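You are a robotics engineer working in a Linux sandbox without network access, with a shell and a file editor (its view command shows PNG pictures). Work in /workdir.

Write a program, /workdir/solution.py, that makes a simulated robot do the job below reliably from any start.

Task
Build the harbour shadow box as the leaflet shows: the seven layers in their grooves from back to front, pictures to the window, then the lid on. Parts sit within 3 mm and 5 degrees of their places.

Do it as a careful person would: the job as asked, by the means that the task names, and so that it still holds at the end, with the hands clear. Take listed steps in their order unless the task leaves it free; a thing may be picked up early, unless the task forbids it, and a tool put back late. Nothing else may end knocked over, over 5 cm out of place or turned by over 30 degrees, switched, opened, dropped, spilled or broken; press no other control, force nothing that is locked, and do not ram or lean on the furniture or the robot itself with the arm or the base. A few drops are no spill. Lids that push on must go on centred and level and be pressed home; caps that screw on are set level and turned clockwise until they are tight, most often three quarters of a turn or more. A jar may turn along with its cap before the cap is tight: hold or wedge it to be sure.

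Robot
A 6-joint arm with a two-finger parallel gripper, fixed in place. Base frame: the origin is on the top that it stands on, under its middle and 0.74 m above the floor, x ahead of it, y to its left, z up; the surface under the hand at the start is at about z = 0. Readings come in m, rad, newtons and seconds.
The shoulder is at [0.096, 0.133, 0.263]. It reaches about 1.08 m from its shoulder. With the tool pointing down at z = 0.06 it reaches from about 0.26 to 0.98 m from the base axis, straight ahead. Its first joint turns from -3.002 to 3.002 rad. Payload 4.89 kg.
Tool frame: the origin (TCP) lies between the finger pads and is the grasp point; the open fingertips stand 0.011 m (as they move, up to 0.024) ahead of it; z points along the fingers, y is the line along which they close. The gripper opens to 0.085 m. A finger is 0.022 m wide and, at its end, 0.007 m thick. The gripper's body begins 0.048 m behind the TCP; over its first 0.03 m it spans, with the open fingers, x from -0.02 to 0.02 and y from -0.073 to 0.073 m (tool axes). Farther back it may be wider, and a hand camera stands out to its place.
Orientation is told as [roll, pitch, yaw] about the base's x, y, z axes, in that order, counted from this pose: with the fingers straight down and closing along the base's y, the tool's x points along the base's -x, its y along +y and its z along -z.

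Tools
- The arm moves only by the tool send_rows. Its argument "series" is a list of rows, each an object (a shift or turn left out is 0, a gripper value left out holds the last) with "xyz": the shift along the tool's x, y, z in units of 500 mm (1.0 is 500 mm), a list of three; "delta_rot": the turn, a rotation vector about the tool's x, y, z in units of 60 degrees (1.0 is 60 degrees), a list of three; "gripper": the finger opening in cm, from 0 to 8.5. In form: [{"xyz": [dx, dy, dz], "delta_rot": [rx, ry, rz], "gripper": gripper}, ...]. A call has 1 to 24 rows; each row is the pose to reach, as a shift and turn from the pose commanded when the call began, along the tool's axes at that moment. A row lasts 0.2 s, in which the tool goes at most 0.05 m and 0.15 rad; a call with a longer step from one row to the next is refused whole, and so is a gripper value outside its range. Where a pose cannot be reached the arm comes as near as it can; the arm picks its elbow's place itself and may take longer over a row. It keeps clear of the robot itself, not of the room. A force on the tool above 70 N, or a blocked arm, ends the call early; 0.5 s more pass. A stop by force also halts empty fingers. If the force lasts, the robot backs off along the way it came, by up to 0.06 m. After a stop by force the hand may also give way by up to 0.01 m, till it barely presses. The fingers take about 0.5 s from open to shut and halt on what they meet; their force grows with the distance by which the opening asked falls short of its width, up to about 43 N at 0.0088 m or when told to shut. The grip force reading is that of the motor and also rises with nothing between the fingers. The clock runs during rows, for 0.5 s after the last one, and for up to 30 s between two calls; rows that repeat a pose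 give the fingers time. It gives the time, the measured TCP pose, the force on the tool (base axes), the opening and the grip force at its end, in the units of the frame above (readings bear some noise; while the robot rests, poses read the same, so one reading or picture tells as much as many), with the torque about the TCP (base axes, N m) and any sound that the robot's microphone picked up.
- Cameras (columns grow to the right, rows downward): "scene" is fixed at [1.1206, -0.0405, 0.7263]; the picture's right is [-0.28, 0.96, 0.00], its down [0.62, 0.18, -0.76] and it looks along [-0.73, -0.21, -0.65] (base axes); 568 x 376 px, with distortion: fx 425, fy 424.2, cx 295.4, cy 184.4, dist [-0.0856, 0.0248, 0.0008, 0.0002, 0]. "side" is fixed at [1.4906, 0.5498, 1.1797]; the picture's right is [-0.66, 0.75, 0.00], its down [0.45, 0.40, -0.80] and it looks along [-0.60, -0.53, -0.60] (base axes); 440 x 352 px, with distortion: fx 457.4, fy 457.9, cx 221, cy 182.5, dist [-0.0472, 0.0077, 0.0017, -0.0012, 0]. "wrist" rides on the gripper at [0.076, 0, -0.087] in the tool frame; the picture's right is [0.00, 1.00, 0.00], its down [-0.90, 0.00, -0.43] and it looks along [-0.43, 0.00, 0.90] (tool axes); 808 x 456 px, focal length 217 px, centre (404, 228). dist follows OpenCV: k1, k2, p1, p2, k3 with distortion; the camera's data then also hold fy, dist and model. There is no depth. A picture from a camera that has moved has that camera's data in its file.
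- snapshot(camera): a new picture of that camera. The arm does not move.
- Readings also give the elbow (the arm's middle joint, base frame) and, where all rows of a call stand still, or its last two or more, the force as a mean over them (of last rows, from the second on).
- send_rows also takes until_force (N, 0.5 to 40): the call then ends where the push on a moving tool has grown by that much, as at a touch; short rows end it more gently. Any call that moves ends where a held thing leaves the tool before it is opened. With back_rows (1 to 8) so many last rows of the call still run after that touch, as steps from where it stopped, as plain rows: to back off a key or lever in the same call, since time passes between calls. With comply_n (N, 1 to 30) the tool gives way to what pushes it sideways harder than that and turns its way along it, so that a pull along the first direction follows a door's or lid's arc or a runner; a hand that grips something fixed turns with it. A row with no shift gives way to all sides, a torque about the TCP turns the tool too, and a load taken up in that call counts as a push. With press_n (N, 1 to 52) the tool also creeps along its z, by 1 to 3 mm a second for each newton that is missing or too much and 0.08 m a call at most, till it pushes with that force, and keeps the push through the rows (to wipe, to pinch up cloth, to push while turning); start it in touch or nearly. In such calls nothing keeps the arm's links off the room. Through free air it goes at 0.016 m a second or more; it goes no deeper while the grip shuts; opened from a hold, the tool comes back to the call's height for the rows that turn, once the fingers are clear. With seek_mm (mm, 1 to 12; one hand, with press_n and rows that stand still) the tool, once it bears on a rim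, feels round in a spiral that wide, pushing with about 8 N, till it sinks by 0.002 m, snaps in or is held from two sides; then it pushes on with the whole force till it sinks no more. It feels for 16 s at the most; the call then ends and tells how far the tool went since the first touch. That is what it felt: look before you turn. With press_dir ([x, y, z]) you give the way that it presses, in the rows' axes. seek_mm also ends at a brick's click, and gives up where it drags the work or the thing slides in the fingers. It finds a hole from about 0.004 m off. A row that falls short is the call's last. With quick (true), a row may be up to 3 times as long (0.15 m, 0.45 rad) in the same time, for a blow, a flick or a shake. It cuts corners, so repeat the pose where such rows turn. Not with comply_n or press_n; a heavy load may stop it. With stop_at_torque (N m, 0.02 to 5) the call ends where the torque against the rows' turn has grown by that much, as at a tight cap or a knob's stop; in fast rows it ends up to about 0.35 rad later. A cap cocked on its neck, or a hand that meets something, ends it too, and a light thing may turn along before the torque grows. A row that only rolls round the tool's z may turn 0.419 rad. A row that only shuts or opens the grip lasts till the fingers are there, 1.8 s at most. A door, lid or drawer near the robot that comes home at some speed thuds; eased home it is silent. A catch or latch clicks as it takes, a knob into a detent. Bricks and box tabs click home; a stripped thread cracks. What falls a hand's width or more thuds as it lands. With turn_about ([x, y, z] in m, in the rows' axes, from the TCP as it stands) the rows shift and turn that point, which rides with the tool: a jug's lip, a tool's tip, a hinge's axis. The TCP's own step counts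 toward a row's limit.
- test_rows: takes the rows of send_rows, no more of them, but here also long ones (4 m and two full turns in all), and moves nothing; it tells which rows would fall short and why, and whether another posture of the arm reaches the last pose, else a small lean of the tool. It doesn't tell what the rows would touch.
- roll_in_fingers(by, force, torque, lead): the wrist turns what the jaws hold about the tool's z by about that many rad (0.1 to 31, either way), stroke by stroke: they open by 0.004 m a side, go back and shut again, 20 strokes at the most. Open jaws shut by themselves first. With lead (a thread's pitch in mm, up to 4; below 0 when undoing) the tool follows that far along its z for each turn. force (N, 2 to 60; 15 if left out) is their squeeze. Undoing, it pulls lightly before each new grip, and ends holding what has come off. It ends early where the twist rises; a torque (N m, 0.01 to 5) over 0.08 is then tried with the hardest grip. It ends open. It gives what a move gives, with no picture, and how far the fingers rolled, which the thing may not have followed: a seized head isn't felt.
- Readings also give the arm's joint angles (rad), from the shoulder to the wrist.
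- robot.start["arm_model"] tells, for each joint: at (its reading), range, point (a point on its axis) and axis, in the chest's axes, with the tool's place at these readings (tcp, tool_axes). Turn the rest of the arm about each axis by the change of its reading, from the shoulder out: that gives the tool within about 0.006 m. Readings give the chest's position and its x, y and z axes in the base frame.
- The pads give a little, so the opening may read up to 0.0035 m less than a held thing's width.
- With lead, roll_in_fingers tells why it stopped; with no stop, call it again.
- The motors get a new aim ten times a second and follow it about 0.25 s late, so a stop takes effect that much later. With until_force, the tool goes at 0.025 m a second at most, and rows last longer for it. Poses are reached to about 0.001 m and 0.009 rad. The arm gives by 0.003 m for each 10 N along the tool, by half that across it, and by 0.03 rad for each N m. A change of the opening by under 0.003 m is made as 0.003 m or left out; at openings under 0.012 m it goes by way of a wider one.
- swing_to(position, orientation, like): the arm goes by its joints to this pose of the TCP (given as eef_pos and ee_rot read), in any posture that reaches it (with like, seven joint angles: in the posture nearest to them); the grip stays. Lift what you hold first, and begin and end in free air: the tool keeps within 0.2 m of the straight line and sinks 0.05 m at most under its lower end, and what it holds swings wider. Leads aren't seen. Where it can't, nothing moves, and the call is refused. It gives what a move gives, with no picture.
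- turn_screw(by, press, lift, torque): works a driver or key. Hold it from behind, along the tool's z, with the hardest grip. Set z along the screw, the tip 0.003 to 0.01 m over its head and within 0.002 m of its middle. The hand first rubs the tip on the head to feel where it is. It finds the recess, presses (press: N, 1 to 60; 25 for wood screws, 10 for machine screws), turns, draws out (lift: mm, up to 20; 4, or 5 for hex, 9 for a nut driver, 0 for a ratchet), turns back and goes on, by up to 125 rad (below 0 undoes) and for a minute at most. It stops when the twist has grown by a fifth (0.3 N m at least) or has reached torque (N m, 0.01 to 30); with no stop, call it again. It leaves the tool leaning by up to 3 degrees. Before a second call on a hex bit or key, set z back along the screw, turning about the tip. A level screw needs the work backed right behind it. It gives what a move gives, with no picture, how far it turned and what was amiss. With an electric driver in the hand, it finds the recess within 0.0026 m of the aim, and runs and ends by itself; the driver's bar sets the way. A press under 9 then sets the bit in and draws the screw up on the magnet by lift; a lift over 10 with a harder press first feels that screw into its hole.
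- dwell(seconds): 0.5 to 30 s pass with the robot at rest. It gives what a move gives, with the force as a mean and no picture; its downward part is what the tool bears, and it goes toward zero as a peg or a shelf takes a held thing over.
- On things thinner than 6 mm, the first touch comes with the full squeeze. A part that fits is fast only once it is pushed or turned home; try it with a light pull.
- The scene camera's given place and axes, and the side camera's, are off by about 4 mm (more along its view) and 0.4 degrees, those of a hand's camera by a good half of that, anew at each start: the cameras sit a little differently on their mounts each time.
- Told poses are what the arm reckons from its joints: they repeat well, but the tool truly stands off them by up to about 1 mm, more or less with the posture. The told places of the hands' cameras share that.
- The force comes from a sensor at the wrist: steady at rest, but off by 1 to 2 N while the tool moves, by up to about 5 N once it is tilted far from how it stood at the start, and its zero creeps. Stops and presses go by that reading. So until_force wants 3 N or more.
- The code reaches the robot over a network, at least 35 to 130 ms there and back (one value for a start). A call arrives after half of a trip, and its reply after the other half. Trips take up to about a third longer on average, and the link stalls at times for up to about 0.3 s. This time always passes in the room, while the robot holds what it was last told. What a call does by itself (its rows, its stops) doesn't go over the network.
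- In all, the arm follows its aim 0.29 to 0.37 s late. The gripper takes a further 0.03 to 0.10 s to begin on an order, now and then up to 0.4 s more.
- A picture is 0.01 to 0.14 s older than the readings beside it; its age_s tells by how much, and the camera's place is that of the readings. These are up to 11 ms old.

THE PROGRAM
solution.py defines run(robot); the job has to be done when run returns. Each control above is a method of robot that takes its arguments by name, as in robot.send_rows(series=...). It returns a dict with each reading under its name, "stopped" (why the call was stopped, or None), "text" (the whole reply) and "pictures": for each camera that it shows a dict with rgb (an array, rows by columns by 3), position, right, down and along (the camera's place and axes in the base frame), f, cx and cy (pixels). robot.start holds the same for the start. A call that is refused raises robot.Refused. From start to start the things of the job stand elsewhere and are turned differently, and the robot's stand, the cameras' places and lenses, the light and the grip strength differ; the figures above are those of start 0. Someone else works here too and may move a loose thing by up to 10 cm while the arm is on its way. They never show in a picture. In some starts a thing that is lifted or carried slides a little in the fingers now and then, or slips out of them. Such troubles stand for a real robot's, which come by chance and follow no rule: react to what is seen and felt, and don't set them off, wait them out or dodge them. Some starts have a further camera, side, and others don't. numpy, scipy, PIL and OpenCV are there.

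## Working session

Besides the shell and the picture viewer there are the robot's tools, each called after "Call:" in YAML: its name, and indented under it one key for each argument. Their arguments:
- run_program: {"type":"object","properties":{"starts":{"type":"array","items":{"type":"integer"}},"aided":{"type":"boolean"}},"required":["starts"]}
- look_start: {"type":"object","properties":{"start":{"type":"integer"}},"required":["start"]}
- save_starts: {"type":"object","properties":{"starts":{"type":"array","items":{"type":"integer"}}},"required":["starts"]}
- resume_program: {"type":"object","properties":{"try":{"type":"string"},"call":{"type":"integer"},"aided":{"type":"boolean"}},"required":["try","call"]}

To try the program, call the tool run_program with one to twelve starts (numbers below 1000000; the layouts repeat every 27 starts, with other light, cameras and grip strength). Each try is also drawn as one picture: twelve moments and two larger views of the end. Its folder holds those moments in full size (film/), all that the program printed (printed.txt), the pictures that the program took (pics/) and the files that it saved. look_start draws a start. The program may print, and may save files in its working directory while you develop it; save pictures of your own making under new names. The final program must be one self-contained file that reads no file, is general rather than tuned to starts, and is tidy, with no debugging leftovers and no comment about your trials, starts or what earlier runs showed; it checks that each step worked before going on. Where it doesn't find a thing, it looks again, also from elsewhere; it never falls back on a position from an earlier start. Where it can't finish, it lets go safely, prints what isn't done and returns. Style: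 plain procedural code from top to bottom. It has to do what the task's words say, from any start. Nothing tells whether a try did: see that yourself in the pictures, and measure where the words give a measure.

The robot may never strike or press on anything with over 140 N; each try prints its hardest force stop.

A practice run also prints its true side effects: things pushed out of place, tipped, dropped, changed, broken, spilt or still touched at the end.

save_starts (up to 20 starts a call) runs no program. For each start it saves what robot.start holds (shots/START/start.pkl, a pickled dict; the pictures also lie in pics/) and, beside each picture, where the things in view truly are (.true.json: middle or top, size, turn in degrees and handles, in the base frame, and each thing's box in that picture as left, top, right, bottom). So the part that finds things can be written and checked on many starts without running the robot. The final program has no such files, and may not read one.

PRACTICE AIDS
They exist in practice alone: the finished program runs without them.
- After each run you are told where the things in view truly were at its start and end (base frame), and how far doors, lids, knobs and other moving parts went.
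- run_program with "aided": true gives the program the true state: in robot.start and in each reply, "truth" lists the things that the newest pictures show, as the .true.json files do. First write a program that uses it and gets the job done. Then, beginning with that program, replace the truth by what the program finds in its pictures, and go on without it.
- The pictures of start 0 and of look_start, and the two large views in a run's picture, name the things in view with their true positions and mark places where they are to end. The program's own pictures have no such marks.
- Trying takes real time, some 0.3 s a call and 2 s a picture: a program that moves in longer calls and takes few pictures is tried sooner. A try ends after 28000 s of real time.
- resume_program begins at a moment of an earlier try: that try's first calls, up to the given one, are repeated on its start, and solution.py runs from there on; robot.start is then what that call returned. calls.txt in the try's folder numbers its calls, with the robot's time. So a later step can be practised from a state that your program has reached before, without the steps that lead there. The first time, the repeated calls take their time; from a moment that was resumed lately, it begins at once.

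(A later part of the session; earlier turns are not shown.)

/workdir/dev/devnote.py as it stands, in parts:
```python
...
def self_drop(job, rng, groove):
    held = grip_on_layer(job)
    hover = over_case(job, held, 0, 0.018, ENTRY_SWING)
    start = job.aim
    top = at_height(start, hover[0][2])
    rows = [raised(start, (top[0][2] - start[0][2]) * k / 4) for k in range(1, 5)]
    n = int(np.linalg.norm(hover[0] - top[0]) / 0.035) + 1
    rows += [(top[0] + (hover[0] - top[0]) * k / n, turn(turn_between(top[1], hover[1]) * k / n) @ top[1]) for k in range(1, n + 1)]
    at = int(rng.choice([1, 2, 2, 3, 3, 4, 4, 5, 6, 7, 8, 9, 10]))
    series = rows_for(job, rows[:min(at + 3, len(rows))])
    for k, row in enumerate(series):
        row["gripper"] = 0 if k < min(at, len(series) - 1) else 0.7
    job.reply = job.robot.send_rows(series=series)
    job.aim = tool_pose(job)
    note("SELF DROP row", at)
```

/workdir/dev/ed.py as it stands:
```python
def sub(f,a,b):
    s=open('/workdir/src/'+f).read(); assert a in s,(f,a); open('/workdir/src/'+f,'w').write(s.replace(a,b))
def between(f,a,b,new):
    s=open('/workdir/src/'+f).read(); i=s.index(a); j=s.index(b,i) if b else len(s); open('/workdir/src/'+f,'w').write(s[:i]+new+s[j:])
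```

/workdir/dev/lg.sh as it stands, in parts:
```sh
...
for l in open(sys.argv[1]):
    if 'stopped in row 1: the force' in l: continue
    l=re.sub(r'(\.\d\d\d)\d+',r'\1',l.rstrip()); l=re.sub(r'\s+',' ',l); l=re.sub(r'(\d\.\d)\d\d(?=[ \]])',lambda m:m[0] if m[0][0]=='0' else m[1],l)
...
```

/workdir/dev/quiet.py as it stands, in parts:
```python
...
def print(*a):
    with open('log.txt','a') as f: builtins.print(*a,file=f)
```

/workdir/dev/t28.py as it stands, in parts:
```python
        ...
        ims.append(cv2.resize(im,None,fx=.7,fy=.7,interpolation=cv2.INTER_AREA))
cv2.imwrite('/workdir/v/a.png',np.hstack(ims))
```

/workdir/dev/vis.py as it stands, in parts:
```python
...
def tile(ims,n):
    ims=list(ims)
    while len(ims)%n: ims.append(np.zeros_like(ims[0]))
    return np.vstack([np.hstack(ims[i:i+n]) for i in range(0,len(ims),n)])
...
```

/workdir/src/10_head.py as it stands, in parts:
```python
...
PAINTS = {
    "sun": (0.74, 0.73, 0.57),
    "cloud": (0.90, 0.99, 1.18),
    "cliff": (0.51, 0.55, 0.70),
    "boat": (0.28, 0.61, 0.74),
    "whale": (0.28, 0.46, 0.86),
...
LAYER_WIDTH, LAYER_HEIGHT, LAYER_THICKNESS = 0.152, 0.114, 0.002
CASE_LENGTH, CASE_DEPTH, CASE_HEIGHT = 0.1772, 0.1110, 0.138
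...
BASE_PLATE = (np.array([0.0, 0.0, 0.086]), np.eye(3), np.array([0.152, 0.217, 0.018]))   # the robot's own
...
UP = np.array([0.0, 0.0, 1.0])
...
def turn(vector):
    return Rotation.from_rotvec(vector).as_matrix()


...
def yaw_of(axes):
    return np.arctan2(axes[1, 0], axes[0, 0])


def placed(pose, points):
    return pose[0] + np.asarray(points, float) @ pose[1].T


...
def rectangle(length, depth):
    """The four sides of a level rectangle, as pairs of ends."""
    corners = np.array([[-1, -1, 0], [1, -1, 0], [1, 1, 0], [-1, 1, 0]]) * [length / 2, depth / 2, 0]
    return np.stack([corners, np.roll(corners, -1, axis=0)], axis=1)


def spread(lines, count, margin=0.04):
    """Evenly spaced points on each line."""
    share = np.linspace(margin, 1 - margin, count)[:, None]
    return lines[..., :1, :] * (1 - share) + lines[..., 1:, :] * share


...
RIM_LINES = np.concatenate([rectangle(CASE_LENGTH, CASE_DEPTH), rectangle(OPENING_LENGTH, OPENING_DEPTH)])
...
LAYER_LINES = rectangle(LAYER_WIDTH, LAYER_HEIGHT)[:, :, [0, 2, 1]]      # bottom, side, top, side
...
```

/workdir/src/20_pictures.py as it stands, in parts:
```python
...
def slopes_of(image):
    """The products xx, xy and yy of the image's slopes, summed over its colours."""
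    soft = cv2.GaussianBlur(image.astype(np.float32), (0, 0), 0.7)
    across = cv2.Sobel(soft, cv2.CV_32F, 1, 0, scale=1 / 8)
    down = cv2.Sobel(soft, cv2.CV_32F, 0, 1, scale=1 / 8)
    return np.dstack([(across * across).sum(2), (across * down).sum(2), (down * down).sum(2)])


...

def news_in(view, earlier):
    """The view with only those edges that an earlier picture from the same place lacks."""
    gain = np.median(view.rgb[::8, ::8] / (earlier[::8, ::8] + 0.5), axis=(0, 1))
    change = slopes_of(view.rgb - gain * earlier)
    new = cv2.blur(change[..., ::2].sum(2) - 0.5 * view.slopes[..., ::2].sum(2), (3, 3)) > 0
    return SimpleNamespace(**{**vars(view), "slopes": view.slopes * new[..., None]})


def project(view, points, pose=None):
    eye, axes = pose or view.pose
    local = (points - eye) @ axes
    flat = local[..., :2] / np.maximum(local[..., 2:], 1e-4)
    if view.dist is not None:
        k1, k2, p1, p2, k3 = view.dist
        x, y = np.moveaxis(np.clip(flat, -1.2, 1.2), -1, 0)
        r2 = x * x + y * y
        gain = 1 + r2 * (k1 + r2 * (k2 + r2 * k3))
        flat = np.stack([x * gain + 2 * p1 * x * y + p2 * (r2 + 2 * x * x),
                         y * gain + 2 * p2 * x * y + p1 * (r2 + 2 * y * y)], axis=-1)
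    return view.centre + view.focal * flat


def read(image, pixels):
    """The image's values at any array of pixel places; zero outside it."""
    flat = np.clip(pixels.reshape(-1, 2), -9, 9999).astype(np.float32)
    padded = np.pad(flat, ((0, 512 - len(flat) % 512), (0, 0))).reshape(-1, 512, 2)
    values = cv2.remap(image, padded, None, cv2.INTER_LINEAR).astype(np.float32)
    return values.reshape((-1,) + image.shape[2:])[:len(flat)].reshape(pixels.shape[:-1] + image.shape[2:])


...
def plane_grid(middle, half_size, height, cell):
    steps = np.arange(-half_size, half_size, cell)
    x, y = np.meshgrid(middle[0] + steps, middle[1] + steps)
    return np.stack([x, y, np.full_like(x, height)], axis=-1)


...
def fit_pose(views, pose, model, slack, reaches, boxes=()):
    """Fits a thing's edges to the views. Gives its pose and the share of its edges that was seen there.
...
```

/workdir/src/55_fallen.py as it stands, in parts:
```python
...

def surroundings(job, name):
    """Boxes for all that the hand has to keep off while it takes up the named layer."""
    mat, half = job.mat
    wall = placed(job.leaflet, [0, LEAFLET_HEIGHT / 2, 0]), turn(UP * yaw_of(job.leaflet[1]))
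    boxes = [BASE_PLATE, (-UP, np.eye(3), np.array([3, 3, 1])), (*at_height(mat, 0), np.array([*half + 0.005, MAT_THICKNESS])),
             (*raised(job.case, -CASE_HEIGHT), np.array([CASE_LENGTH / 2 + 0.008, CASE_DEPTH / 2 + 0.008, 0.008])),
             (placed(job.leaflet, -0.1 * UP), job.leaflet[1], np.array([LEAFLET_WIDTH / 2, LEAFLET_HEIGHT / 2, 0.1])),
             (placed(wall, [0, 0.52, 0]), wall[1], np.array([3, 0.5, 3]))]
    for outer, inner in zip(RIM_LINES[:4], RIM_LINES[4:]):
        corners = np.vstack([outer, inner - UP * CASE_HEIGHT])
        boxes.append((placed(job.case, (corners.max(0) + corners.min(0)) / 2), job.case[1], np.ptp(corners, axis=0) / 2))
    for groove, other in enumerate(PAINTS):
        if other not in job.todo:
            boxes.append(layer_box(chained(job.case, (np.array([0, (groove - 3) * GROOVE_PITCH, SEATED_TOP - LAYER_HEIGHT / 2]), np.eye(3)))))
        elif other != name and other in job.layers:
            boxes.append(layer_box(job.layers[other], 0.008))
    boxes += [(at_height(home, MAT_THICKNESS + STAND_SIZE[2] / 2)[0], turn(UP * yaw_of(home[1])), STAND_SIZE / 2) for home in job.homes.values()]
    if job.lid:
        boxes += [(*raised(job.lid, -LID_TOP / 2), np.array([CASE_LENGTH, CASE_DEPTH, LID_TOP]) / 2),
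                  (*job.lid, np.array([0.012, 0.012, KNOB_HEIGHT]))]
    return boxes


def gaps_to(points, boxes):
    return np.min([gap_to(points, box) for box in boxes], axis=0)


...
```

Call:
run_program:
  starts: [30,31,32,33,35,36,37,38,39,40]
  aided: true

```text
start 30: the program ran to its end; ended at 180 s after 132 calls; force stops 0; side effects: none; picture: runs/035_start30/film.png
truly, at the start (base frame, m): sun layer middle [0.254, -0.426, 0.066], turned -180.0 degrees; cloud layer middle [0.704, -0.261, 0.066], turned -180.0 degrees; cliff layer middle [0.704, -0.421, 0.066], turned -180.0 degrees; boat layer middle [0.254, -0.301, 0.066], turned -180.0 degrees; whale layer middle [0.704, -0.181, 0.066], turned -180.0 degrees; surf layer middle [0.254, -0.364, 0.066], turned -180.0 degrees; kelp layer middle [0.704, -0.341, 0.066], turned -180.0 degrees; shadow box lid middle [0.254, -0.2, 0.027], turned -180.0 degrees; shadow box case middle [0.479, -0.255, 0.078], turned -180.0 degrees
truly, at the end (base frame, m): sun layer middle [0.48, -0.294, 0.082], turned -180.0 degrees; cloud layer middle [0.48, -0.281, 0.082], turned -180.0 degrees; cliff layer middle [0.704, -0.428, 0.026], turned 164.0 degrees; boat layer middle [0.254, -0.246, 0.037], turned 180.0 degrees; whale layer middle [0.704, -0.181, 0.066], turned -180.0 degrees; surf layer middle [0.254, -0.364, 0.066], turned -180.0 degrees; kelp layer middle [0.704, -0.341, 0.066], turned -180.0 degrees; shadow box lid middle [0.254, -0.2, 0.027], turned -180.0 degrees; shadow box case middle [0.479, -0.255, 0.078], turned -180.0 degrees

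start 31: the program ran to its end; ended at 264 s after 190 calls; force stops 0; side effects: none; picture: runs/035_start31/film.png
truly, at the start (base frame, m): sun layer middle [0.254, -0.426, 0.066], turned -180.0 degrees; cloud layer middle [0.704, -0.261, 0.066], turned -180.0 degrees; cliff layer middle [0.704, -0.421, 0.066], turned -180.0 degrees; boat layer middle [0.254, -0.301, 0.066], turned -180.0 degrees; whale layer middle [0.704, -0.181, 0.066], turned -180.0 degrees; surf layer middle [0.254, -0.364, 0.066], turned -180.0 degrees; kelp layer middle [0.704, -0.341, 0.066], turned -180.0 degrees; shadow box lid middle [0.254, -0.2, 0.027], turned -180.0 degrees; shadow box case middle [0.479, -0.255, 0.078], turned -180.0 degrees; shadow box project board middle [0.479, -0.295, 0.013], turned -180.0 degrees
truly, at the end (base frame, m): sun layer middle [0.479, -0.293, 0.082], turned -180.0 degrees; cloud layer middle [0.479, -0.281, 0.082], turned -180.0 degrees; cliff layer middle [0.479, -0.268, 0.082], turned 180.0 degrees; boat layer middle [0.479, -0.255, 0.082], turned -180.0 degrees; whale layer middle [0.473, -0.223, 0.098], turned -90.0 degrees; surf layer middle [0.322, -0.325, 0.066], turned -176.0 degrees; kelp layer middle [0.704, -0.341, 0.066], turned -180.0 degrees; shadow box lid middle [0.254, -0.2, 0.027], turned -180.0 degrees; shadow box case middle [0.479, -0.255, 0.078], turned -180.0 degrees

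start 32: the program ran to its end; ended at 171 s after 130 calls; force stops 0; side effects: none; picture: runs/035_start32/film.png
truly, at the start (base frame, m): sun layer middle [0.204, -0.376, 0.066], turned -180.0 degrees; cloud layer middle [0.654, -0.211, 0.066], turned -180.0 degrees; cliff layer middle [0.654, -0.371, 0.066], turned -180.0 degrees; boat layer middle [0.204, -0.251, 0.066], turned -180.0 degrees; whale layer middle [0.654, -0.131, 0.066], turned -180.0 degrees; surf layer middle [0.204, -0.314, 0.066], turned -180.0 degrees; kelp layer middle [0.654, -0.291, 0.066], turned -180.0 degrees; shadow box lid middle [0.204, -0.15, 0.027], turned -180.0 degrees; shadow box case middle [0.429, -0.205, 0.078], turned -180.0 degrees; shadow box project board middle [0.429, -0.245, 0.013], turned -180.0 degrees
truly, at the end (base frame, m): sun layer middle [0.43, -0.244, 0.082], turned -180.0 degrees; cloud layer middle [0.422, -0.23, 0.098], turned 89.0 degrees; cliff layer middle [0.654, -0.371, 0.066], turned -180.0 degrees; boat layer middle [0.205, -0.249, 0.066], turned -180.0 degrees; whale layer middle [0.654, -0.131, 0.066], turned -180.0 degrees; surf layer middle [0.204, -0.314, 0.066], turned -180.0 degrees; kelp layer middle [0.654, -0.291, 0.066], turned -180.0 degrees; shadow box lid middle [0.204, -0.15, 0.027], turned -180.0 degrees; shadow box case middle [0.429, -0.205, 0.078], turned -180.0 degrees

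start 33: the program ran to its end; ended at 173 s after 131 calls; force stops 0; side effects: shadow boat is still touched; picture: runs/035_start33/film.png
truly, at the start (base frame, m): sun layer middle [0.204, -0.376, 0.066], turned -180.0 degrees; cloud layer middle [0.654, -0.211, 0.066], turned -180.0 degrees; cliff layer middle [0.654, -0.371, 0.066], turned -180.0 degrees; boat layer middle [0.204, -0.251, 0.066], turned -180.0 degrees; whale layer middle [0.654, -0.131, 0.066], turned -180.0 degrees; surf layer middle [0.204, -0.314, 0.066], turned -180.0 degrees; kelp layer middle [0.654, -0.291, 0.066], turned -180.0 degrees; shadow box lid middle [0.204, -0.15, 0.027], turned -180.0 degrees; shadow box case middle [0.429, -0.205, 0.078], turned -180.0 degrees; shadow box leaflet middle [0.476, -0.514, 0.133], turned -179.0 degrees; shadow box project board middle [0.429, -0.245, 0.013], turned -180.0 degrees
truly, at the end (base frame, m): sun layer middle [0.429, -0.244, 0.082], turned -180.0 degrees; cloud layer middle [0.429, -0.231, 0.082], turned -180.0 degrees; cliff layer middle [0.655, -0.372, 0.066], turned -180.0 degrees; boat layer middle [0.207, -0.24, 0.058], turned -180.0 degrees; whale layer middle [0.654, -0.131, 0.066], turned -180.0 degrees; surf layer middle [0.204, -0.314, 0.066], turned -180.0 degrees; kelp layer middle [0.654, -0.291, 0.066], turned -180.0 degrees; shadow box lid middle [0.204, -0.15, 0.027], turned -180.0 degrees; shadow box case middle [0.429, -0.205, 0.078], turned -180.0 degrees

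start 35: the program ran to its end; ended at 154 s after 115 calls; force stops 0; side effects: none; picture: runs/035_start35/film.png
truly, at the start (base frame, m): sun layer middle [0.254, -0.426, 0.066], turned -180.0 degrees; cloud layer middle [0.704, -0.261, 0.066], turned -180.0 degrees; cliff layer middle [0.704, -0.421, 0.066], turned -180.0 degrees; boat layer middle [0.254, -0.301, 0.066], turned -180.0 degrees; whale layer middle [0.704, -0.181, 0.066], turned -180.0 degrees; surf layer middle [0.254, -0.364, 0.066], turned -180.0 degrees; kelp layer middle [0.704, -0.341, 0.066], turned -180.0 degrees; shadow box lid middle [0.254, -0.2, 0.027], turned -180.0 degrees; shadow box case middle [0.479, -0.255, 0.078], turned -180.0 degrees; shadow box project board middle [0.479, -0.295, 0.013], turned -180.0 degrees; shadow box leaflet middle [0.528, -0.564, 0.133], turned -179.0 degrees
truly, at the end (base frame, m): sun layer middle [0.48, -0.294, 0.082], turned -180.0 degrees; cloud layer middle [0.705, -0.3, 0.063], turned -180.0 degrees; cliff layer middle [0.704, -0.421, 0.066], turned -180.0 degrees; boat layer middle [0.254, -0.335, 0.073], turned -180.0 degrees; whale layer middle [0.704, -0.181, 0.066], turned -180.0 degrees; surf layer middle [0.254, -0.365, 0.066], turned -180.0 degrees; kelp layer middle [0.704, -0.342, 0.066], turned -180.0 degrees; shadow box lid middle [0.254, -0.2, 0.027], turned -180.0 degrees; shadow box case middle [0.479, -0.255, 0.078], turned -180.0 degrees

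start 36: the program ran to its end; ended at 239 s after 170 calls; force stops 0; side effects: none; picture: runs/035_start36/film.png
truly, at the start (base frame, m): sun layer middle [0.255, -0.426, 0.066], turned -180.0 degrees; cloud layer middle [0.705, -0.261, 0.066], turned -180.0 degrees; cliff layer middle [0.705, -0.421, 0.066], turned -180.0 degrees; boat layer middle [0.255, -0.301, 0.066], turned -180.0 degrees; whale layer middle [0.705, -0.181, 0.066], turned 180.0 degrees; surf layer middle [0.255, -0.364, 0.066], turned -180.0 degrees; kelp layer middle [0.705, -0.341, 0.066], turned -180.0 degrees; shadow box lid middle [0.255, -0.2, 0.027], turned -180.0 degrees; shadow box case middle [0.48, -0.255, 0.078], turned -180.0 degrees; shadow box leaflet middle [0.465, -0.569, 0.133], turned -179.0 degrees; shadow box project board middle [0.48, -0.295, 0.013], turned -180.0 degrees
truly, at the end (base frame, m): sun layer middle [0.48, -0.294, 0.082], turned -180.0 degrees; cloud layer middle [0.48, -0.281, 0.082], turned -180.0 degrees; cliff layer middle [0.48, -0.268, 0.082], turned 180.0 degrees; boat layer middle [0.48, -0.255, 0.082], turned -180.0 degrees; whale layer middle [0.465, -0.237, 0.101], turned 105.0 degrees; surf layer middle [0.258, -0.304, 0.026], turned -179.0 degrees; kelp layer middle [0.705, -0.342, 0.066], turned -180.0 degrees; shadow box lid middle [0.255, -0.2, 0.027], turned -180.0 degrees; shadow box case middle [0.48, -0.255, 0.078], turned 180.0 degrees

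start 37: the program ran to its end; ended at 163 s after 115 calls; force stops 0; side effects: shadow boat is still touched; picture: runs/035_start37/film.png
truly, at the start (base frame, m): sun layer middle [0.205, -0.376, 0.066], turned -180.0 degrees; cloud layer middle [0.655, -0.211, 0.066], turned -180.0 degrees; cliff layer middle [0.655, -0.371, 0.066], turned -180.0 degrees; boat layer middle [0.205, -0.251, 0.066], turned -180.0 degrees; whale layer middle [0.655, -0.131, 0.066], turned 180.0 degrees; surf layer middle [0.205, -0.314, 0.066], turned -180.0 degrees; kelp layer middle [0.655, -0.291, 0.066], turned -180.0 degrees; shadow box lid middle [0.205, -0.15, 0.027], turned -180.0 degrees; shadow box leaflet middle [0.389, -0.519, 0.133], turned 178.0 degrees; shadow box case middle [0.43, -0.205, 0.078], turned -180.0 degrees
truly, at the end (base frame, m): sun layer middle [0.429, -0.244, 0.082], turned -180.0 degrees; cloud layer middle [0.656, -0.189, 0.026], turned -180.0 degrees; cliff layer middle [0.655, -0.371, 0.066], turned -180.0 degrees; boat layer middle [0.209, -0.243, 0.056], turned -176.0 degrees; whale layer middle [0.655, -0.128, 0.066], turned -180.0 degrees; surf layer middle [0.205, -0.314, 0.066], turned -180.0 degrees; kelp layer middle [0.655, -0.291, 0.066], turned -180.0 degrees; shadow box lid middle [0.205, -0.15, 0.027], turned -180.0 degrees; shadow box case middle [0.43, -0.205, 0.078], turned -180.0 degrees

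start 38: the program ran to its end; ended at 161 s after 115 calls; force stops 0; side effects: none; picture: runs/035_start38/film.png
truly, at the start (base frame, m): sun layer middle [0.254, -0.376, 0.066], turned -180.0 degrees; cloud layer middle [0.704, -0.211, 0.066], turned -180.0 degrees; cliff layer middle [0.704, -0.371, 0.066], turned -180.0 degrees; boat layer middle [0.254, -0.251, 0.066], turned -180.0 degrees; whale layer middle [0.704, -0.131, 0.066], turned -180.0 degrees; surf layer middle [0.254, -0.314, 0.066], turned -180.0 degrees; kelp layer middle [0.704, -0.291, 0.066], turned -180.0 degrees; shadow box lid middle [0.254, -0.15, 0.027], turned -180.0 degrees; shadow box case middle [0.479, -0.205, 0.078], turned -180.0 degrees; shadow box project board middle [0.479, -0.245, 0.013], turned -180.0 degrees
truly, at the end (base frame, m): sun layer middle [0.479, -0.243, 0.082], turned -180.0 degrees; cloud layer middle [0.705, -0.25, 0.063], turned -180.0 degrees; cliff layer middle [0.704, -0.371, 0.066], turned -180.0 degrees; boat layer middle [0.254, -0.159, 0.022], turned -90.0 degrees; whale layer middle [0.704, -0.131, 0.066], turned -180.0 degrees; surf layer middle [0.254, -0.314, 0.066], turned -180.0 degrees; kelp layer middle [0.704, -0.292, 0.066], turned -180.0 degrees; shadow box lid middle [0.254, -0.15, 0.027], turned -180.0 degrees; shadow box case middle [0.479, -0.205, 0.078], turned -180.0 degrees

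start 39: the program ran to its end; ended at 243 s after 174 calls; force stops 0; side effects: none; picture: runs/035_start39/film.png
truly, at the start (base frame, m): sun layer middle [0.204, -0.376, 0.066], turned -180.0 degrees; cloud layer middle [0.654, -0.211, 0.066], turned -180.0 degrees; cliff layer middle [0.654, -0.371, 0.066], turned -180.0 degrees; boat layer middle [0.204, -0.251, 0.066], turned -180.0 degrees; whale layer middle [0.654, -0.131, 0.066], turned -180.0 degrees; surf layer middle [0.204, -0.314, 0.066], turned -180.0 degrees; kelp layer middle [0.654, -0.291, 0.066], turned -180.0 degrees; shadow box lid middle [0.204, -0.15, 0.027], turned -180.0 degrees; shadow box case middle [0.429, -0.205, 0.078], turned -180.0 degrees; shadow box project board middle [0.429, -0.245, 0.013], turned -180.0 degrees
truly, at the end (base frame, m): sun layer middle [0.429, -0.243, 0.082], turned -180.0 degrees; cloud layer middle [0.429, -0.23, 0.082], turned -180.0 degrees; cliff layer middle [0.429, -0.217, 0.082], turned 180.0 degrees; boat layer middle [0.429, -0.204, 0.082], turned -180.0 degrees; whale layer middle [0.651, -0.07, 0.014], turned -180.0 degrees; surf layer middle [0.205, -0.382, 0.027], turned -178.0 degrees; kelp layer middle [0.654, -0.291, 0.066], turned -180.0 degrees; shadow box lid middle [0.204, -0.15, 0.027], turned -180.0 degrees; shadow box case middle [0.429, -0.205, 0.078], turned -180.0 degrees

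start 40: the program ran to its end; ended at 182 s after 125 calls; force stops 0; side effects: none; picture: runs/035_start40/film.png
truly, at the start (base frame, m): sun layer middle [0.254, -0.326, 0.066], turned -180.0 degrees; cloud layer middle [0.704, -0.161, 0.066], turned -180.0 degrees; cliff layer middle [0.704, -0.321, 0.066], turned -180.0 degrees; boat layer middle [0.254, -0.201, 0.066], turned -180.0 degrees; whale layer middle [0.704, -0.081, 0.066], turned -180.0 degrees; surf layer middle [0.254, -0.264, 0.066], turned -180.0 degrees; kelp layer middle [0.704, -0.241, 0.066], turned -180.0 degrees; shadow box lid middle [0.254, -0.1, 0.027], turned -180.0 degrees; shadow box leaflet middle [0.48, -0.459, 0.133], turned -180.0 degrees
truly, at the end (base frame, m): sun layer middle [0.297, -0.28, 0.063], turned -177.0 degrees; cloud layer middle [0.704, -0.161, 0.066], turned -180.0 degrees; cliff layer middle [0.704, -0.321, 0.066], turned -180.0 degrees; boat layer middle [0.254, -0.201, 0.066], turned -180.0 degrees; whale layer middle [0.704, -0.081, 0.066], turned -180.0 degrees; surf layer middle [0.254, -0.26, 0.066], turned -180.0 degrees; kelp layer middle [0.704, -0.241, 0.066], turned -180.0 degrees; shadow box lid middle [0.254, -0.1, 0.027], turned -180.0 degrees; shadow box case middle [0.479, -0.155, 0.078], turned -180.0 degrees
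```

```bash
cd /workdir; for r in runs/035_*; do echo $(basename $r) $(grep -h "SELF\|TRUE\|left the tool\|LEANT\|Error" $r/log.txt | sed -e 's/^\[[^]]*\]//' -e 's/STOP.*left the tool.*/NATURAL/' -e 's/SELF DROP //' -e 's/TRUE//' | cut -c1-90); done; ls runs/035_*/case*.pkl | wc -l; df -h /workdir | tail -1
```

```text
035_start30 row 2 cliff ([0.704, -0.428, 0.026], 164.0, 0, [0.025, 0.027]) row 1 cliff ([0.704, -0.428, 0.026], 164.0, 0, [0.025, 0.027]) boat ([0.254, -0.246, 0.037], 180.0, 168, [0.025, 0.05])
035_start31 NATURAL row 9 whale ([0.473, -0.223, 0.098], -90.0, 106, [0.025, 0.171]) row 6 whale ([0.473, -0.223, 0.098], -90.0, 106, [0.025, 0.171]) surf ([0.322, -0.325, 0.066], -176.0, 98, [0.009, 0.122])
035_start32 row 9 cloud ([0.422, -0.23, 0.098], 89.0, 74, [0.025, 0.172]) row 4 cloud ([0.422, -0.23, 0.098], 89.0, 74, [0.025, 0.172]) boat ([0.205, -0.249, 0.066], -180.0, 91, [0.009, 0.123])
035_start33 NATURAL NATURAL cliff ([0.655, -0.372, 0.066], -180.0, 88, [0.009, 0.123]) row 3 cliff ([0.655, -0.372, 0.066], -180.0, 88, [0.009, 0.123]) boat ([0.207, -0.24, 0.058], -180.0, 122, [0.009, 0.107])
035_start35 row 2 cloud ([0.705, -0.3, 0.063], -180.0, 43, [0.024, 0.103]) row 2 cloud ([0.705, -0.3, 0.063], -180.0, 43, [0.024, 0.103]) boat ([0.254, -0.335, 0.073], -180.0, 57, [0.025, 0.122])
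035_start36 row 9 whale ([0.465, -0.237, 0.101], 105.0, 86, [0.025, 0.177]) row 4 whale ([0.465, -0.237, 0.101], 105.0, 86, [0.025, 0.177]) surf ([0.258, -0.304, 0.026], -179.0, 180, [0.025, 0.027])
035_start37 row 4 cloud ([0.656, -0.189, 0.026], -180.0, 180, [0.025, 0.027]) row 5 cloud ([0.656, -0.189, 0.026], -180.0, 180, [0.025, 0.027]) boat ([0.209, -0.243, 0.056], -176.0, 126, [0.009, 0.102])
035_start38 row 3 cloud ([0.705, -0.25, 0.063], -180.0, 43, [0.024, 0.103]) row 7 cloud ([0.705, -0.25, 0.063], -180.0, 43, [0.024, 0.103]) boat ([0.254, -0.159, 0.022], -90.0, 180, [0.021, 0.023])
035_start39 row 2 whale ([0.651, -0.07, 0.014], -180.0, 167, [0.0, 0.028]) row 2 whale ([0.651, -0.07, 0.014], -180.0, 167, [0.0, 0.028]) surf ([0.205, -0.382, 0.027], -178.0, 26, [0.0, 0.054])
035_start40 NATURAL sun ([0.297, -0.28, 0.063], -177.0, 109, [0.009, 0.117])
19
/dev/vda        252G  4.5G   77G   6% /
```

```bash
cd /workdir; cat > dev/drops.py <<'EOF'
exec(open('/workdir/dev/off.py').read())
def load(p):
    keep,views,T=pickle.load(open(p,'rb')); job=SimpleNamespace(**keep)
    for v in views: v.slopes=slopes_of(v.rgb)
    return job,views,T
DROPS=sorted(glob.glob('/workdir/runs/035_*/case*.pkl'),key=lambda p:(p.split('/')[-2],int(p.split('_')[-1][:-4])))
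EOF
cat > src/45_fallen_finding.py <<'EOF'


def changes_in(job, view, first, gone):
    """For each pixel of a view: whether it can be compared with the first view from there, and how new it is."""
    rows, columns = np.indices(view.free.shape)
    rays = np.dstack([(np.dstack([columns, rows]) - view.centre) / view.focal, np.ones(rows.shape)])
    pixels = project(first, placed(view.pose, 0.35 * rays))
    before, now = (np.log(cv2.GaussianBlur(rgb, (0, 0), 0.7) + 12)
                   for rgb in (read(first.rgb, pixels), view.rgb.astype(np.float32)))
    before += np.median((now - before)[view.free > 0], axis=0)
    change = now - np.clip(now, cv2.erode(before, None), cv2.dilate(before, None))
    shade = change.mean(axis=2, keepdims=True)
    news = np.clip((np.linalg.norm(change - 0.75 * shade, axis=2) - 0.03) / 0.07, 0, 1)
    known = view.free.copy()
    for name in gone:
        outline = project(view, placed(job.homes[name], 1.04 * LAYER_LINES[:, 0])).astype(np.int32)
        cv2.fillConvexPoly(known, outline, 0)
        cv2.polylines(known, [outline], True, 0, 4)
    return np.dstack([known, known * news]).astype(np.float32)
EOF
cat > dev/t29.py <<'EOF'
exec(open('/workdir/dev/drops.py').read())
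ims=[]
for i,k in ((1,2),(16,1),(11,7)):
    job,views,T=load(DROPS[i]); gone=[n for n in PAINTS if n not in job.todo or n in T]
    t=time.time(); c=changes_in(job,views[k],job.first_views[k],gone); print(time.time()-t,list(T))
    im=np.dstack([c[...,1]*255,c[...,1]*255,c[...,1]*255+(1-c[...,0])*90]).astype(np.uint8)
    ims+= [views[k].rgb[:,:,::-1],im]
cv2.imwrite('/workdir/v/a.png',cv2.resize(tile(ims,2),None,fx=.65,fy=.65,interpolation=cv2.INTER_AREA))
EOF
python3 dev/t29.py
```

```text
0.06995511054992676 ['cliff', 'boat']
0.04895162582397461 ['whale']
0.049753427505493164 ['whale', 'surf']
```

View /workdir/v/a.png

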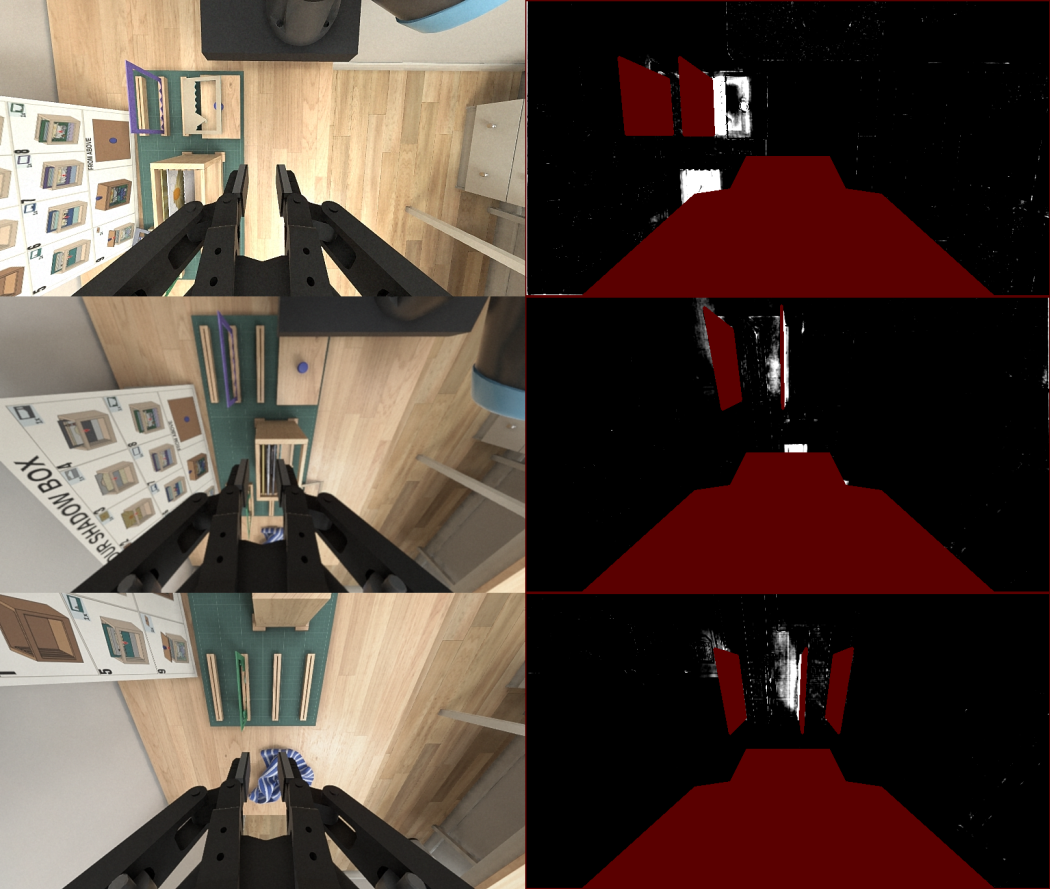

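```bash
cd /workdir; cat >> src/45_fallen_finding.py <<'EOF'


def share_new(views, maps, points):
    """The share of the views' evidence that says that something new is at these groups of points."""
    known, new = np.moveaxis(sum(read(image, project(view, points)) for view, image in zip(views, maps)).mean(axis=-2), -1, 0)
    return new / (known + 0.5)


def outline_of_news(views, maps, places, axes, margin):
    """For each pose: how far a layer's frame there would be new, and what lies around it would not."""
    frame, around = (spread(rectangle(LAYER_WIDTH + 2 * extra, LAYER_HEIGHT + 2 * extra), 6, 0.08).reshape(-1, 3)[:, [0, 2, 1]]
                     for extra in (-0.005, margin))
    inner, outer = (share_new(views, maps, places[:, None] + points @ axes.transpose(0, 2, 1)) for points in (frame, around))
    return inner - 0.7 * outer


def search_news(job, views, maps):
    """Poses at which a layer would explain what is new in the views, the best first."""
    chance = np.random.default_rng(0)
    spots = np.concatenate([plane_grid(job.mat[0][0], job.mat[1][0] + 0.15, height, 0.008).reshape(-1, 3)
                            for height in np.arange(0.002, 0.2, 0.008)])
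    weight = share_new(views, maps, spots[:, None]).astype(float) ** 6
    count = 8000
    axes = Rotation.from_euler("ZXY", np.stack([chance.uniform(0, np.pi, count), chance.uniform(0, np.pi, count),
                                                np.pi / 2 * (chance.random(count) < 0.25)], axis=1)).as_matrix()
    on_frame = chance.choice(spread(LAYER_LINES, 20).reshape(-1, 3), count)
    places = chance.choice(spots, count, p=weight / weight.sum()) - (axes @ on_frame[..., None])[..., 0]
    for keep, size in ((1500, 0.016), (600, 0.01), (250, 0.006), (100, 0.003), (100, 0.0015)):
        soft = [cv2.GaussianBlur(image, (0, 0), 250 * size) for image in maps]
        scores = outline_of_news(views, soft, places, axes, 0.004 + size)
        best = np.argsort(-scores)[:keep]
        places, axes, scores = places[best], axes[best], scores[best]
        for _ in range(20):
            tried = places + chance.normal(0, 0.6 * size, (keep, 3)), turn(chance.normal(0, 10 * size, (keep, 3))) @ axes
            results = outline_of_news(views, soft, *tried, 0.004 + size)
            better = results > scores
            places[better], axes[better], scores[better] = tried[0][better], tried[1][better], results[better]
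    return [(places[k], axes[k], scores[k]) for k in np.argsort(-scores)]
EOF
cat > dev/t30.py <<'EOF'
exec(open('/workdir/dev/drops.py').read())
def desc(p): return np.round(p[0]*1000).astype(int), 'nz %.2f'%abs(p[1][2,1]), 'wz %.2f'%abs(p[1][2,0]), 'yaw %.0f'%(np.degrees(yaw_of(p[1]))%180)
for i in range(len(DROPS)):
    job,views,T=load(DROPS[i]); gone=[n for n in PAINTS if n not in job.todo or n in T]
    t=time.time(); maps=[changes_in(job,v,f,gone) for v,f in zip(views,job.first_views)]
    res=search_news(job,views,maps); dt=time.time()-t
    out=[]
    for n,tr in T.items():
        d=np.array([np.linalg.norm(r[0]-tr['centre']) for r in res]); k=np.nonzero(d<0.012)[0]
        out.append(f"{n} tilt {tr['tilt']} "+(f"rank {k[0]} n {len(k)} s {res[k[0]][2]:.2f} d {d[k[0]]*1000:.0f}" if len(k) else f"MISS {d.min()*1000:.0f}"))
    print(i,f'{dt:.0f}s top {res[0][2]:.2f}',*desc(res[0]),'|',' | '.join(out))
EOF
python3 dev/t30.py
```

```text
0 2s top 0.61 [ 698 -430   31] nz 0.98 wz 0.18 yaw 168 | cliff tilt 0 rank 0 n 73 s 0.61 d 8
1 2s top 0.64 [ 259 -240   29] nz 0.96 wz 0.04 yaw 1 | cliff tilt 0 rank 6 n 36 s 0.62 d 6 | boat tilt 168 rank 0 n 25 s 0.64 d 11
2 2s top 0.56 [ 481 -248  151] nz 0.98 wz 0.01 yaw 1 | whale tilt 106 MISS 16
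3 2s top 0.55 [ 467 -225  137] nz 0.99 wz 0.14 yaw 88 | whale tilt 106 rank 74 n 1 s 0.46 d 7 | surf tilt 98 MISS 170
4 2s top 0.49 [ 419 -230  102] nz 0.27 wz 0.96 yaw 96 | cloud tilt 74 rank 0 n 17 s 0.49 d 5
5 2s top 0.48 [ 418 -233  111] nz 0.32 wz 0.95 yaw 94 | cloud tilt 74 rank 1 n 20 s 0.47 d 2 | boat tilt 91 MISS 144
6 2s top 0.38 [ 411 -238   83] nz 0.03 wz 1.00 yaw 147 | cliff tilt 88 MISS 151
7 2s top 0.69 [ 210 -240   62] nz 0.58 wz 0.05 yaw 179 | cliff tilt 88 MISS 150 | boat tilt 122 rank 0 n 13 s 0.69 d 5
8 2s top 0.75 [ 704 -302   68] nz 0.68 wz 0.03 yaw 180 | cloud tilt 43 rank 0 n 94 s 0.75 d 6
9 2s top 0.74 [ 703 -301   69] nz 0.70 wz 0.00 yaw 0 | cloud tilt 43 rank 0 n 72 s 0.74 d 6 | boat tilt 57 rank 42 n 5 s 0.64 d 6
10 2s top 0.54 [ 485 -246  137] nz 0.98 wz 0.01 yaw 179 | whale tilt 86 MISS 15
11 2s top 0.61 [ 263 -309    5] nz 0.92 wz 0.03 yaw 180 | whale tilt 86 rank 90 n 1 s 0.45 d 12 | surf tilt 180 rank 1 n 6 s 0.61 d 11
12 2s top 0.65 [ 647 -194   35] nz 1.00 wz 0.08 yaw 4 | cloud tilt 180 rank 1 n 72 s 0.65 d 9
13 2s top 0.65 [ 653 -193   29] nz 1.00 wz 0.05 yaw 179 | cloud tilt 180 rank 0 n 74 s 0.65 d 6 | boat tilt 126 MISS 440
14 2s top 0.77 [ 703 -250   66] nz 0.69 wz 0.04 yaw 0 | cloud tilt 43 rank 0 n 91 s 0.77 d 4
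15 2s top 0.76 [ 704 -251   68] nz 0.69 wz 0.02 yaw 0 | cloud tilt 43 rank 0 n 61 s 0.76 d 5 | boat tilt 180 rank 25 n 19 s 0.68 d 4
16 2s top 0.56 [645 -72   6] nz 0.99 wz 0.02 yaw 180 | whale tilt 167 rank 0 n 8 s 0.56 d 10
17 2s top 0.72 [ 208 -382   29] nz 0.89 wz 0.02 yaw 3 | whale tilt 167 rank 25 n 8 s 0.57 d 9 | surf tilt 26 rank 0 n 25 s 0.72 d 3
18 2s top 0.56 [ 298 -282   84] nz 0.51 wz 0.05 yaw 4 | sun tilt 109 rank 4 n 35 s 0.55 d 9
```

```bash
cd /workdir; grep -H "left the tool" runs/0{08,09,10,11,12,13,14,15,35}_*/log.txt | sed -e 's/runs\///' -e 's/\/log.txt:/ /' -e 's/STOP//' -e 's/stopped in//' -e 's/: the held.*//' | awk '{$1=$1};1' | sed -E 's/(\[[^]]*\]) (\[[^]]*\]) (\[[^]]*\]) (\[[^]]*\]) [^ ]* [^ ]*/\1 \2/' | cut -c1-80
```

```text
008_start1 t 71.1 p [0.7042, -0.2607, 0.1593] r [0.001, -0.002, 0.002] F [0.2, 0
008_start13 t 42.6 p [0.2542, -0.3253, 0.1592] r [0.002, 0.002, -0.002] F [0.4, 
008_start34 t 40.8 p [0.3792, -0.3436, 0.2888] r [0.002, 0.003, -0.002] F [-0.4,
008_start7 t 115.6 p [0.2553, -0.3002, 0.1591] r [0.002, 0.002, 0.0] F [-0.3, 0.
014_start123 [72|45|20] [ 0.2975 -0.399 0.283 ] row 6
014_start124 [213|132|43] [ 0.6552 -0.1346 0.2788] row 4
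014_start125 [272|178|57] [ 0.7043 -0.343 0.2623] row 4
014_start127 [126|79|28] [ 0.704 -0.4226 0.2712] row 4
014_start130 [100|65|26] [ 0.7036 -0.2135 0.1484] row 2
014_start131 [225|151|46] [ 0.7056 -0.2431 0.2793] row 4
014_start132 [205|129|40] [ 0.254 -0.3666 0.1479] row 2
035_start31 [101|65|26] [ 0.4774 -0.2933 0.2434] row 1
035_start33 [102|67|25] [ 0.4292 -0.2304 0.2232] row 2
035_start33 [117|79|28] [ 0.6546 -0.3721 0.1615] row 1
035_start40 [74|45|20] [ 0.3654 -0.2528 0.2834] row 9
```

```bash
cd /workdir; grep -l "case anew" runs/*/log.txt | head; python3 - <<'EOF'
exec(open('/workdir/dev/ed.py').read())
between('45_fallen_finding.py','def search_news',None,'''def best_of_each_kind(places, axes, scores, count, alike):
    """The indices of the best poses, with only so many of those that are alike."""
    kept = []
    for k in np.argsort(-scores):
        near = (np.linalg.norm(places[kept] - places[k], axis=1) < 0.02) & (np.abs((axes[kept] * axes[k]).sum(1)).min(1) > 0.9)
        kept += [k] * int(near.sum() < alike)
        if len(kept) == count:
            break
    return kept


def search_news(job, views, maps):
    """Poses at which a layer would explain what is new in the views."""
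    chance = np.random.default_rng()
    spots = np.concatenate([plane_grid(job.mat[0][0], job.mat[1][0] + 0.15, height, 0.008).reshape(-1, 3)
                            for height in np.arange(0.002, 0.2, 0.008)])
    weight = share_new(views, maps, spots[:, None]).astype(float) ** 4
    count = 24000
    axes = Rotation.from_euler("ZXY", np.stack([chance.uniform(0, np.pi, count), chance.uniform(0, np.pi, count),
                                                np.pi / 2 * (chance.random(count) < 0.3)], axis=1)).as_matrix()
    on_frame = chance.choice(spread(LAYER_LINES, 20).reshape(-1, 3), count)
    places = chance.choice(spots, count, p=weight / weight.sum()) - (axes @ on_frame[..., None])[..., 0]
    for keep, size in ((3000, 0.014), (1000, 0.009), (400, 0.005), (200, 0.003), (200, 0.0015)):
        soft = [cv2.GaussianBlur(image, (0, 0), 200 * size) for image in maps]
        scores = outline_of_news(views, soft, places, axes, 0.003 + size)
        best = best_of_each_kind(places, axes, scores, keep, 8)
        places, axes, scores = places[best], axes[best], scores[best]
        for _ in range(20):
            tried = places + chance.normal(0, 0.6 * size, places.shape), turn(chance.normal(0, 10 * size, places.shape)) @ axes
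            results = outline_of_news(views, soft, *tried, 0.003 + size)
            better = results > scores
            places[better], axes[better], scores[better] = tried[0][better], tried[1][better], results[better]
    return [(places[k], axes[k]) for k in best_of_each_kind(places, axes, scores, 16, 1)]


def fallen_guesses(job, name, views, gone):
    """Poses of a layer's outline that is new in these views from the first views' places, the likeliest first."""
    maps = [changes_in(job, view, first, gone) for view, first in zip(views, job.first_views)]
    news = [SimpleNamespace(**{**vars(view), "slopes": view.slopes * cv2.dilate((image[..., 1] > 0.4 * image[..., 0] - 0.1).astype(np.uint8), np.ones((5, 5)))[..., None]})
            for view, image in zip(views, maps)]
    boxes = surroundings(job, name)
    found = []
    for guess in search_news(job, views, maps):
        layer, share = fit_pose(news, guess, layer_model, [0.006] * 3 + [0.1] * 3, (6, 4, 2.5, 1.5), [BASE_PLATE, *case_walls(job)])
        gap = gaps_to(placed(layer, spread(LAYER_LINES, 20, 0)), boxes).min()
        region = outline_of_news(views, maps, layer[0][None], layer[1][None], 0.004)[0]
        found.append((share + region - 30 * max(abs(gap) - 0.005, 0), layer, share, region, gap))
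    return sorted(found, key=lambda item: -item[0])
''')
sub('55_fallen.py','''    for outer, inner in zip(RIM_LINES[:4], RIM_LINES[4:]):
        corners = np.vstack([outer, inner - UP * CASE_HEIGHT])
        boxes.append((placed(job.case, (corners.max(0) + corners.min(0)) / 2), job.case[1], np.ptp(corners, axis=0) / 2))
''','')
sub('55_fallen.py','''np.array([3, 0.5, 3]))]''','''np.array([3, 0.5, 3])), *case_walls(job)]''')
sub('55_fallen.py','''def surroundings''','''def case_walls(job):
    walls = [np.vstack([outer, inner - UP * CASE_HEIGHT]) for outer, inner in zip(RIM_LINES[:4], RIM_LINES[4:])]
    return [(placed(job.case, (wall.max(0) + wall.min(0)) / 2), job.case[1], np.ptp(wall, axis=0) / 2) for wall in walls]


def surroundings''')
between('20_pictures.py','def news_in','def project','')
EOF
cat > dev/t30.py <<'EOF'
exec(open('/workdir/dev/drops.py').read())
def desc(p): return np.round(p[0]*1000).astype(int), 'nz %.2f'%abs(p[1][2,1]), 'wz %.2f'%abs(p[1][2,0]), 'yaw %.0f'%(np.degrees(yaw_of(p[1]))%180)
for i in map(int,sys.argv[1:]) if sys.argv[1:] else range(len(DROPS)):
    job,views,T=load(DROPS[i]); gone=[n for n in PAINTS if n not in job.todo or n in T]
    for n in T: job.layers.pop(n,None)
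    t=time.time(); res=fallen_guesses(job,list(T)[-1],views,gone); dt=time.time()-t
    f=lambda r: f"{r[0]:.2f}=({r[2]:.2f} {r[3]:.2f} {r[4]*1000:.0f})"
    out=[]; used=[]
    for n,tr in T.items():
        d=np.array([np.linalg.norm(r[1][0]-tr['centre']) for r in res]); k=np.nonzero(d<0.008)[0]; used+=list(k)
        out.append(f"{n} {tr['tilt']} "+(f"#{k[0]} {f(res[k[0]])} d {d[k[0]]*1000:.1f}" if len(k) else f"MISS {d.min()*1000:.0f}"))
    w=[r for k,r in enumerate(res) if k not in used][0]
    print(i,f'{dt:.0f}s',' | '.join(out),'|| other',f(w),*desc(w[1]))
EOF
python3 dev/t30.py
```

```text
0 6s cliff 0 #0 1.40=(0.91 0.49 0) d 0.7 || other 1.09=(0.67 0.44 -6) [ 704 -430   17] nz 0.99 wz 0.00 yaw 165
1 6s cliff 0 #0 1.41=(0.92 0.49 0) d 0.8 | boat 168 MISS 8 || other 1.11=(0.60 0.51 -3) [ 701 -434   38] nz 0.96 wz 0.01 yaw 167
2 6s whale 106 #0 1.19=(0.79 0.40 2) d 3.7 || other 1.10=(0.71 0.39 -1) [ 478 -244  145] nz 1.00 wz 0.01 yaw 0
3 6s whale 106 MISS 19 | surf 98 MISS 167 || other 1.03=(0.63 0.40 -2) [ 481 -256  113] nz 0.80 wz 0.00 yaw 0
4 6s cloud 74 #0 1.30=(0.93 0.37 2) d 0.2 || other 0.95=(0.59 0.36 2) [ 422 -213  100] nz 0.63 wz 0.78 yaw 89
5 6s cloud 74 #0 1.31=(0.94 0.37 2) d 0.2 | boat 91 MISS 166 || other 0.92=(0.61 0.32 -1) [ 419 -249   95] nz 0.02 wz 1.00 yaw 152
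6 6s cliff 88 MISS 147 || other 1.06=(0.82 0.24 -5) [ 413 -243   81] nz 0.02 wz 1.00 yaw 68
7 6s cliff 88 MISS 436 | boat 122 #0 1.42=(0.90 0.53 -3) d 0.4 || other 0.73=(0.43 0.31 6) [ 219 -262   96] nz 0.09 wz 0.99 yaw 131
8 6s cloud 43 #0 1.57=(0.92 0.64 -3) d 1.9 || other 1.02=(0.53 0.49 -4) [ 707 -287   84] nz 0.68 wz 0.19 yaw 167
9 6s cloud 43 #0 1.56=(0.93 0.62 -3) d 2.0 | boat 57 #2 1.44=(0.88 0.56 -0) d 6.0 || other 1.02=(0.51 0.51 -4) [ 707 -288   84] nz 0.67 wz 0.18 yaw 167
10 6s whale 86 MISS 11 || other 1.10=(0.63 0.47 -3) [ 481 -246  134] nz 0.98 wz 0.00 yaw 180
11 6s whale 86 MISS 18 | surf 180 #1 1.09=(0.69 0.50 -8) d 7.4 || other 1.14=(0.76 0.37 -1) [ 480 -264  118] nz 0.30 wz 0.03 yaw 1
12 6s cloud 180 #0 1.49=(0.92 0.56 -2) d 1.4 || other 1.02=(0.58 0.44 -4) [ 644 -183   62] nz 0.84 wz 0.14 yaw 175
13 6s cloud 180 #0 1.49=(0.92 0.57 -2) d 1.2 | boat 126 #2 1.39=(0.87 0.51 -1) d 1.2 || other 1.07=(0.54 0.54 -2) [ 651 -182   60] nz 0.85 wz 0.03 yaw 1
14 6s cloud 43 #0 1.56=(0.93 0.63 -3) d 2.5 || other 0.99=(0.51 0.48 -3) [ 698 -237   82] nz 0.80 wz 0.35 yaw 11
15 6s cloud 43 #0 1.58=(0.96 0.63 -3) d 2.0 | boat 180 #2 1.46=(0.89 0.57 -1) d 1.1 || other 1.11=(0.67 0.45 -5) [ 254 -175   19] nz 0.99 wz 0.17 yaw 90
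16 6s whale 167 MISS 10 || other 1.07=(0.65 0.42 -3) [ 433 -211  119] nz 0.33 wz 0.00 yaw 0
17 6s whale 167 MISS 13 | surf 26 #0 1.45=(0.91 0.54 1) d 2.3 || other 1.14=(0.69 0.46 -5) [ 200 -376   14] nz 0.97 wz 0.07 yaw 5
18 6s sun 109 MISS 9 || other 1.01=(0.61 0.44 6) [ 302 -296   84] nz 0.32 wz 0.10 yaw 19
```

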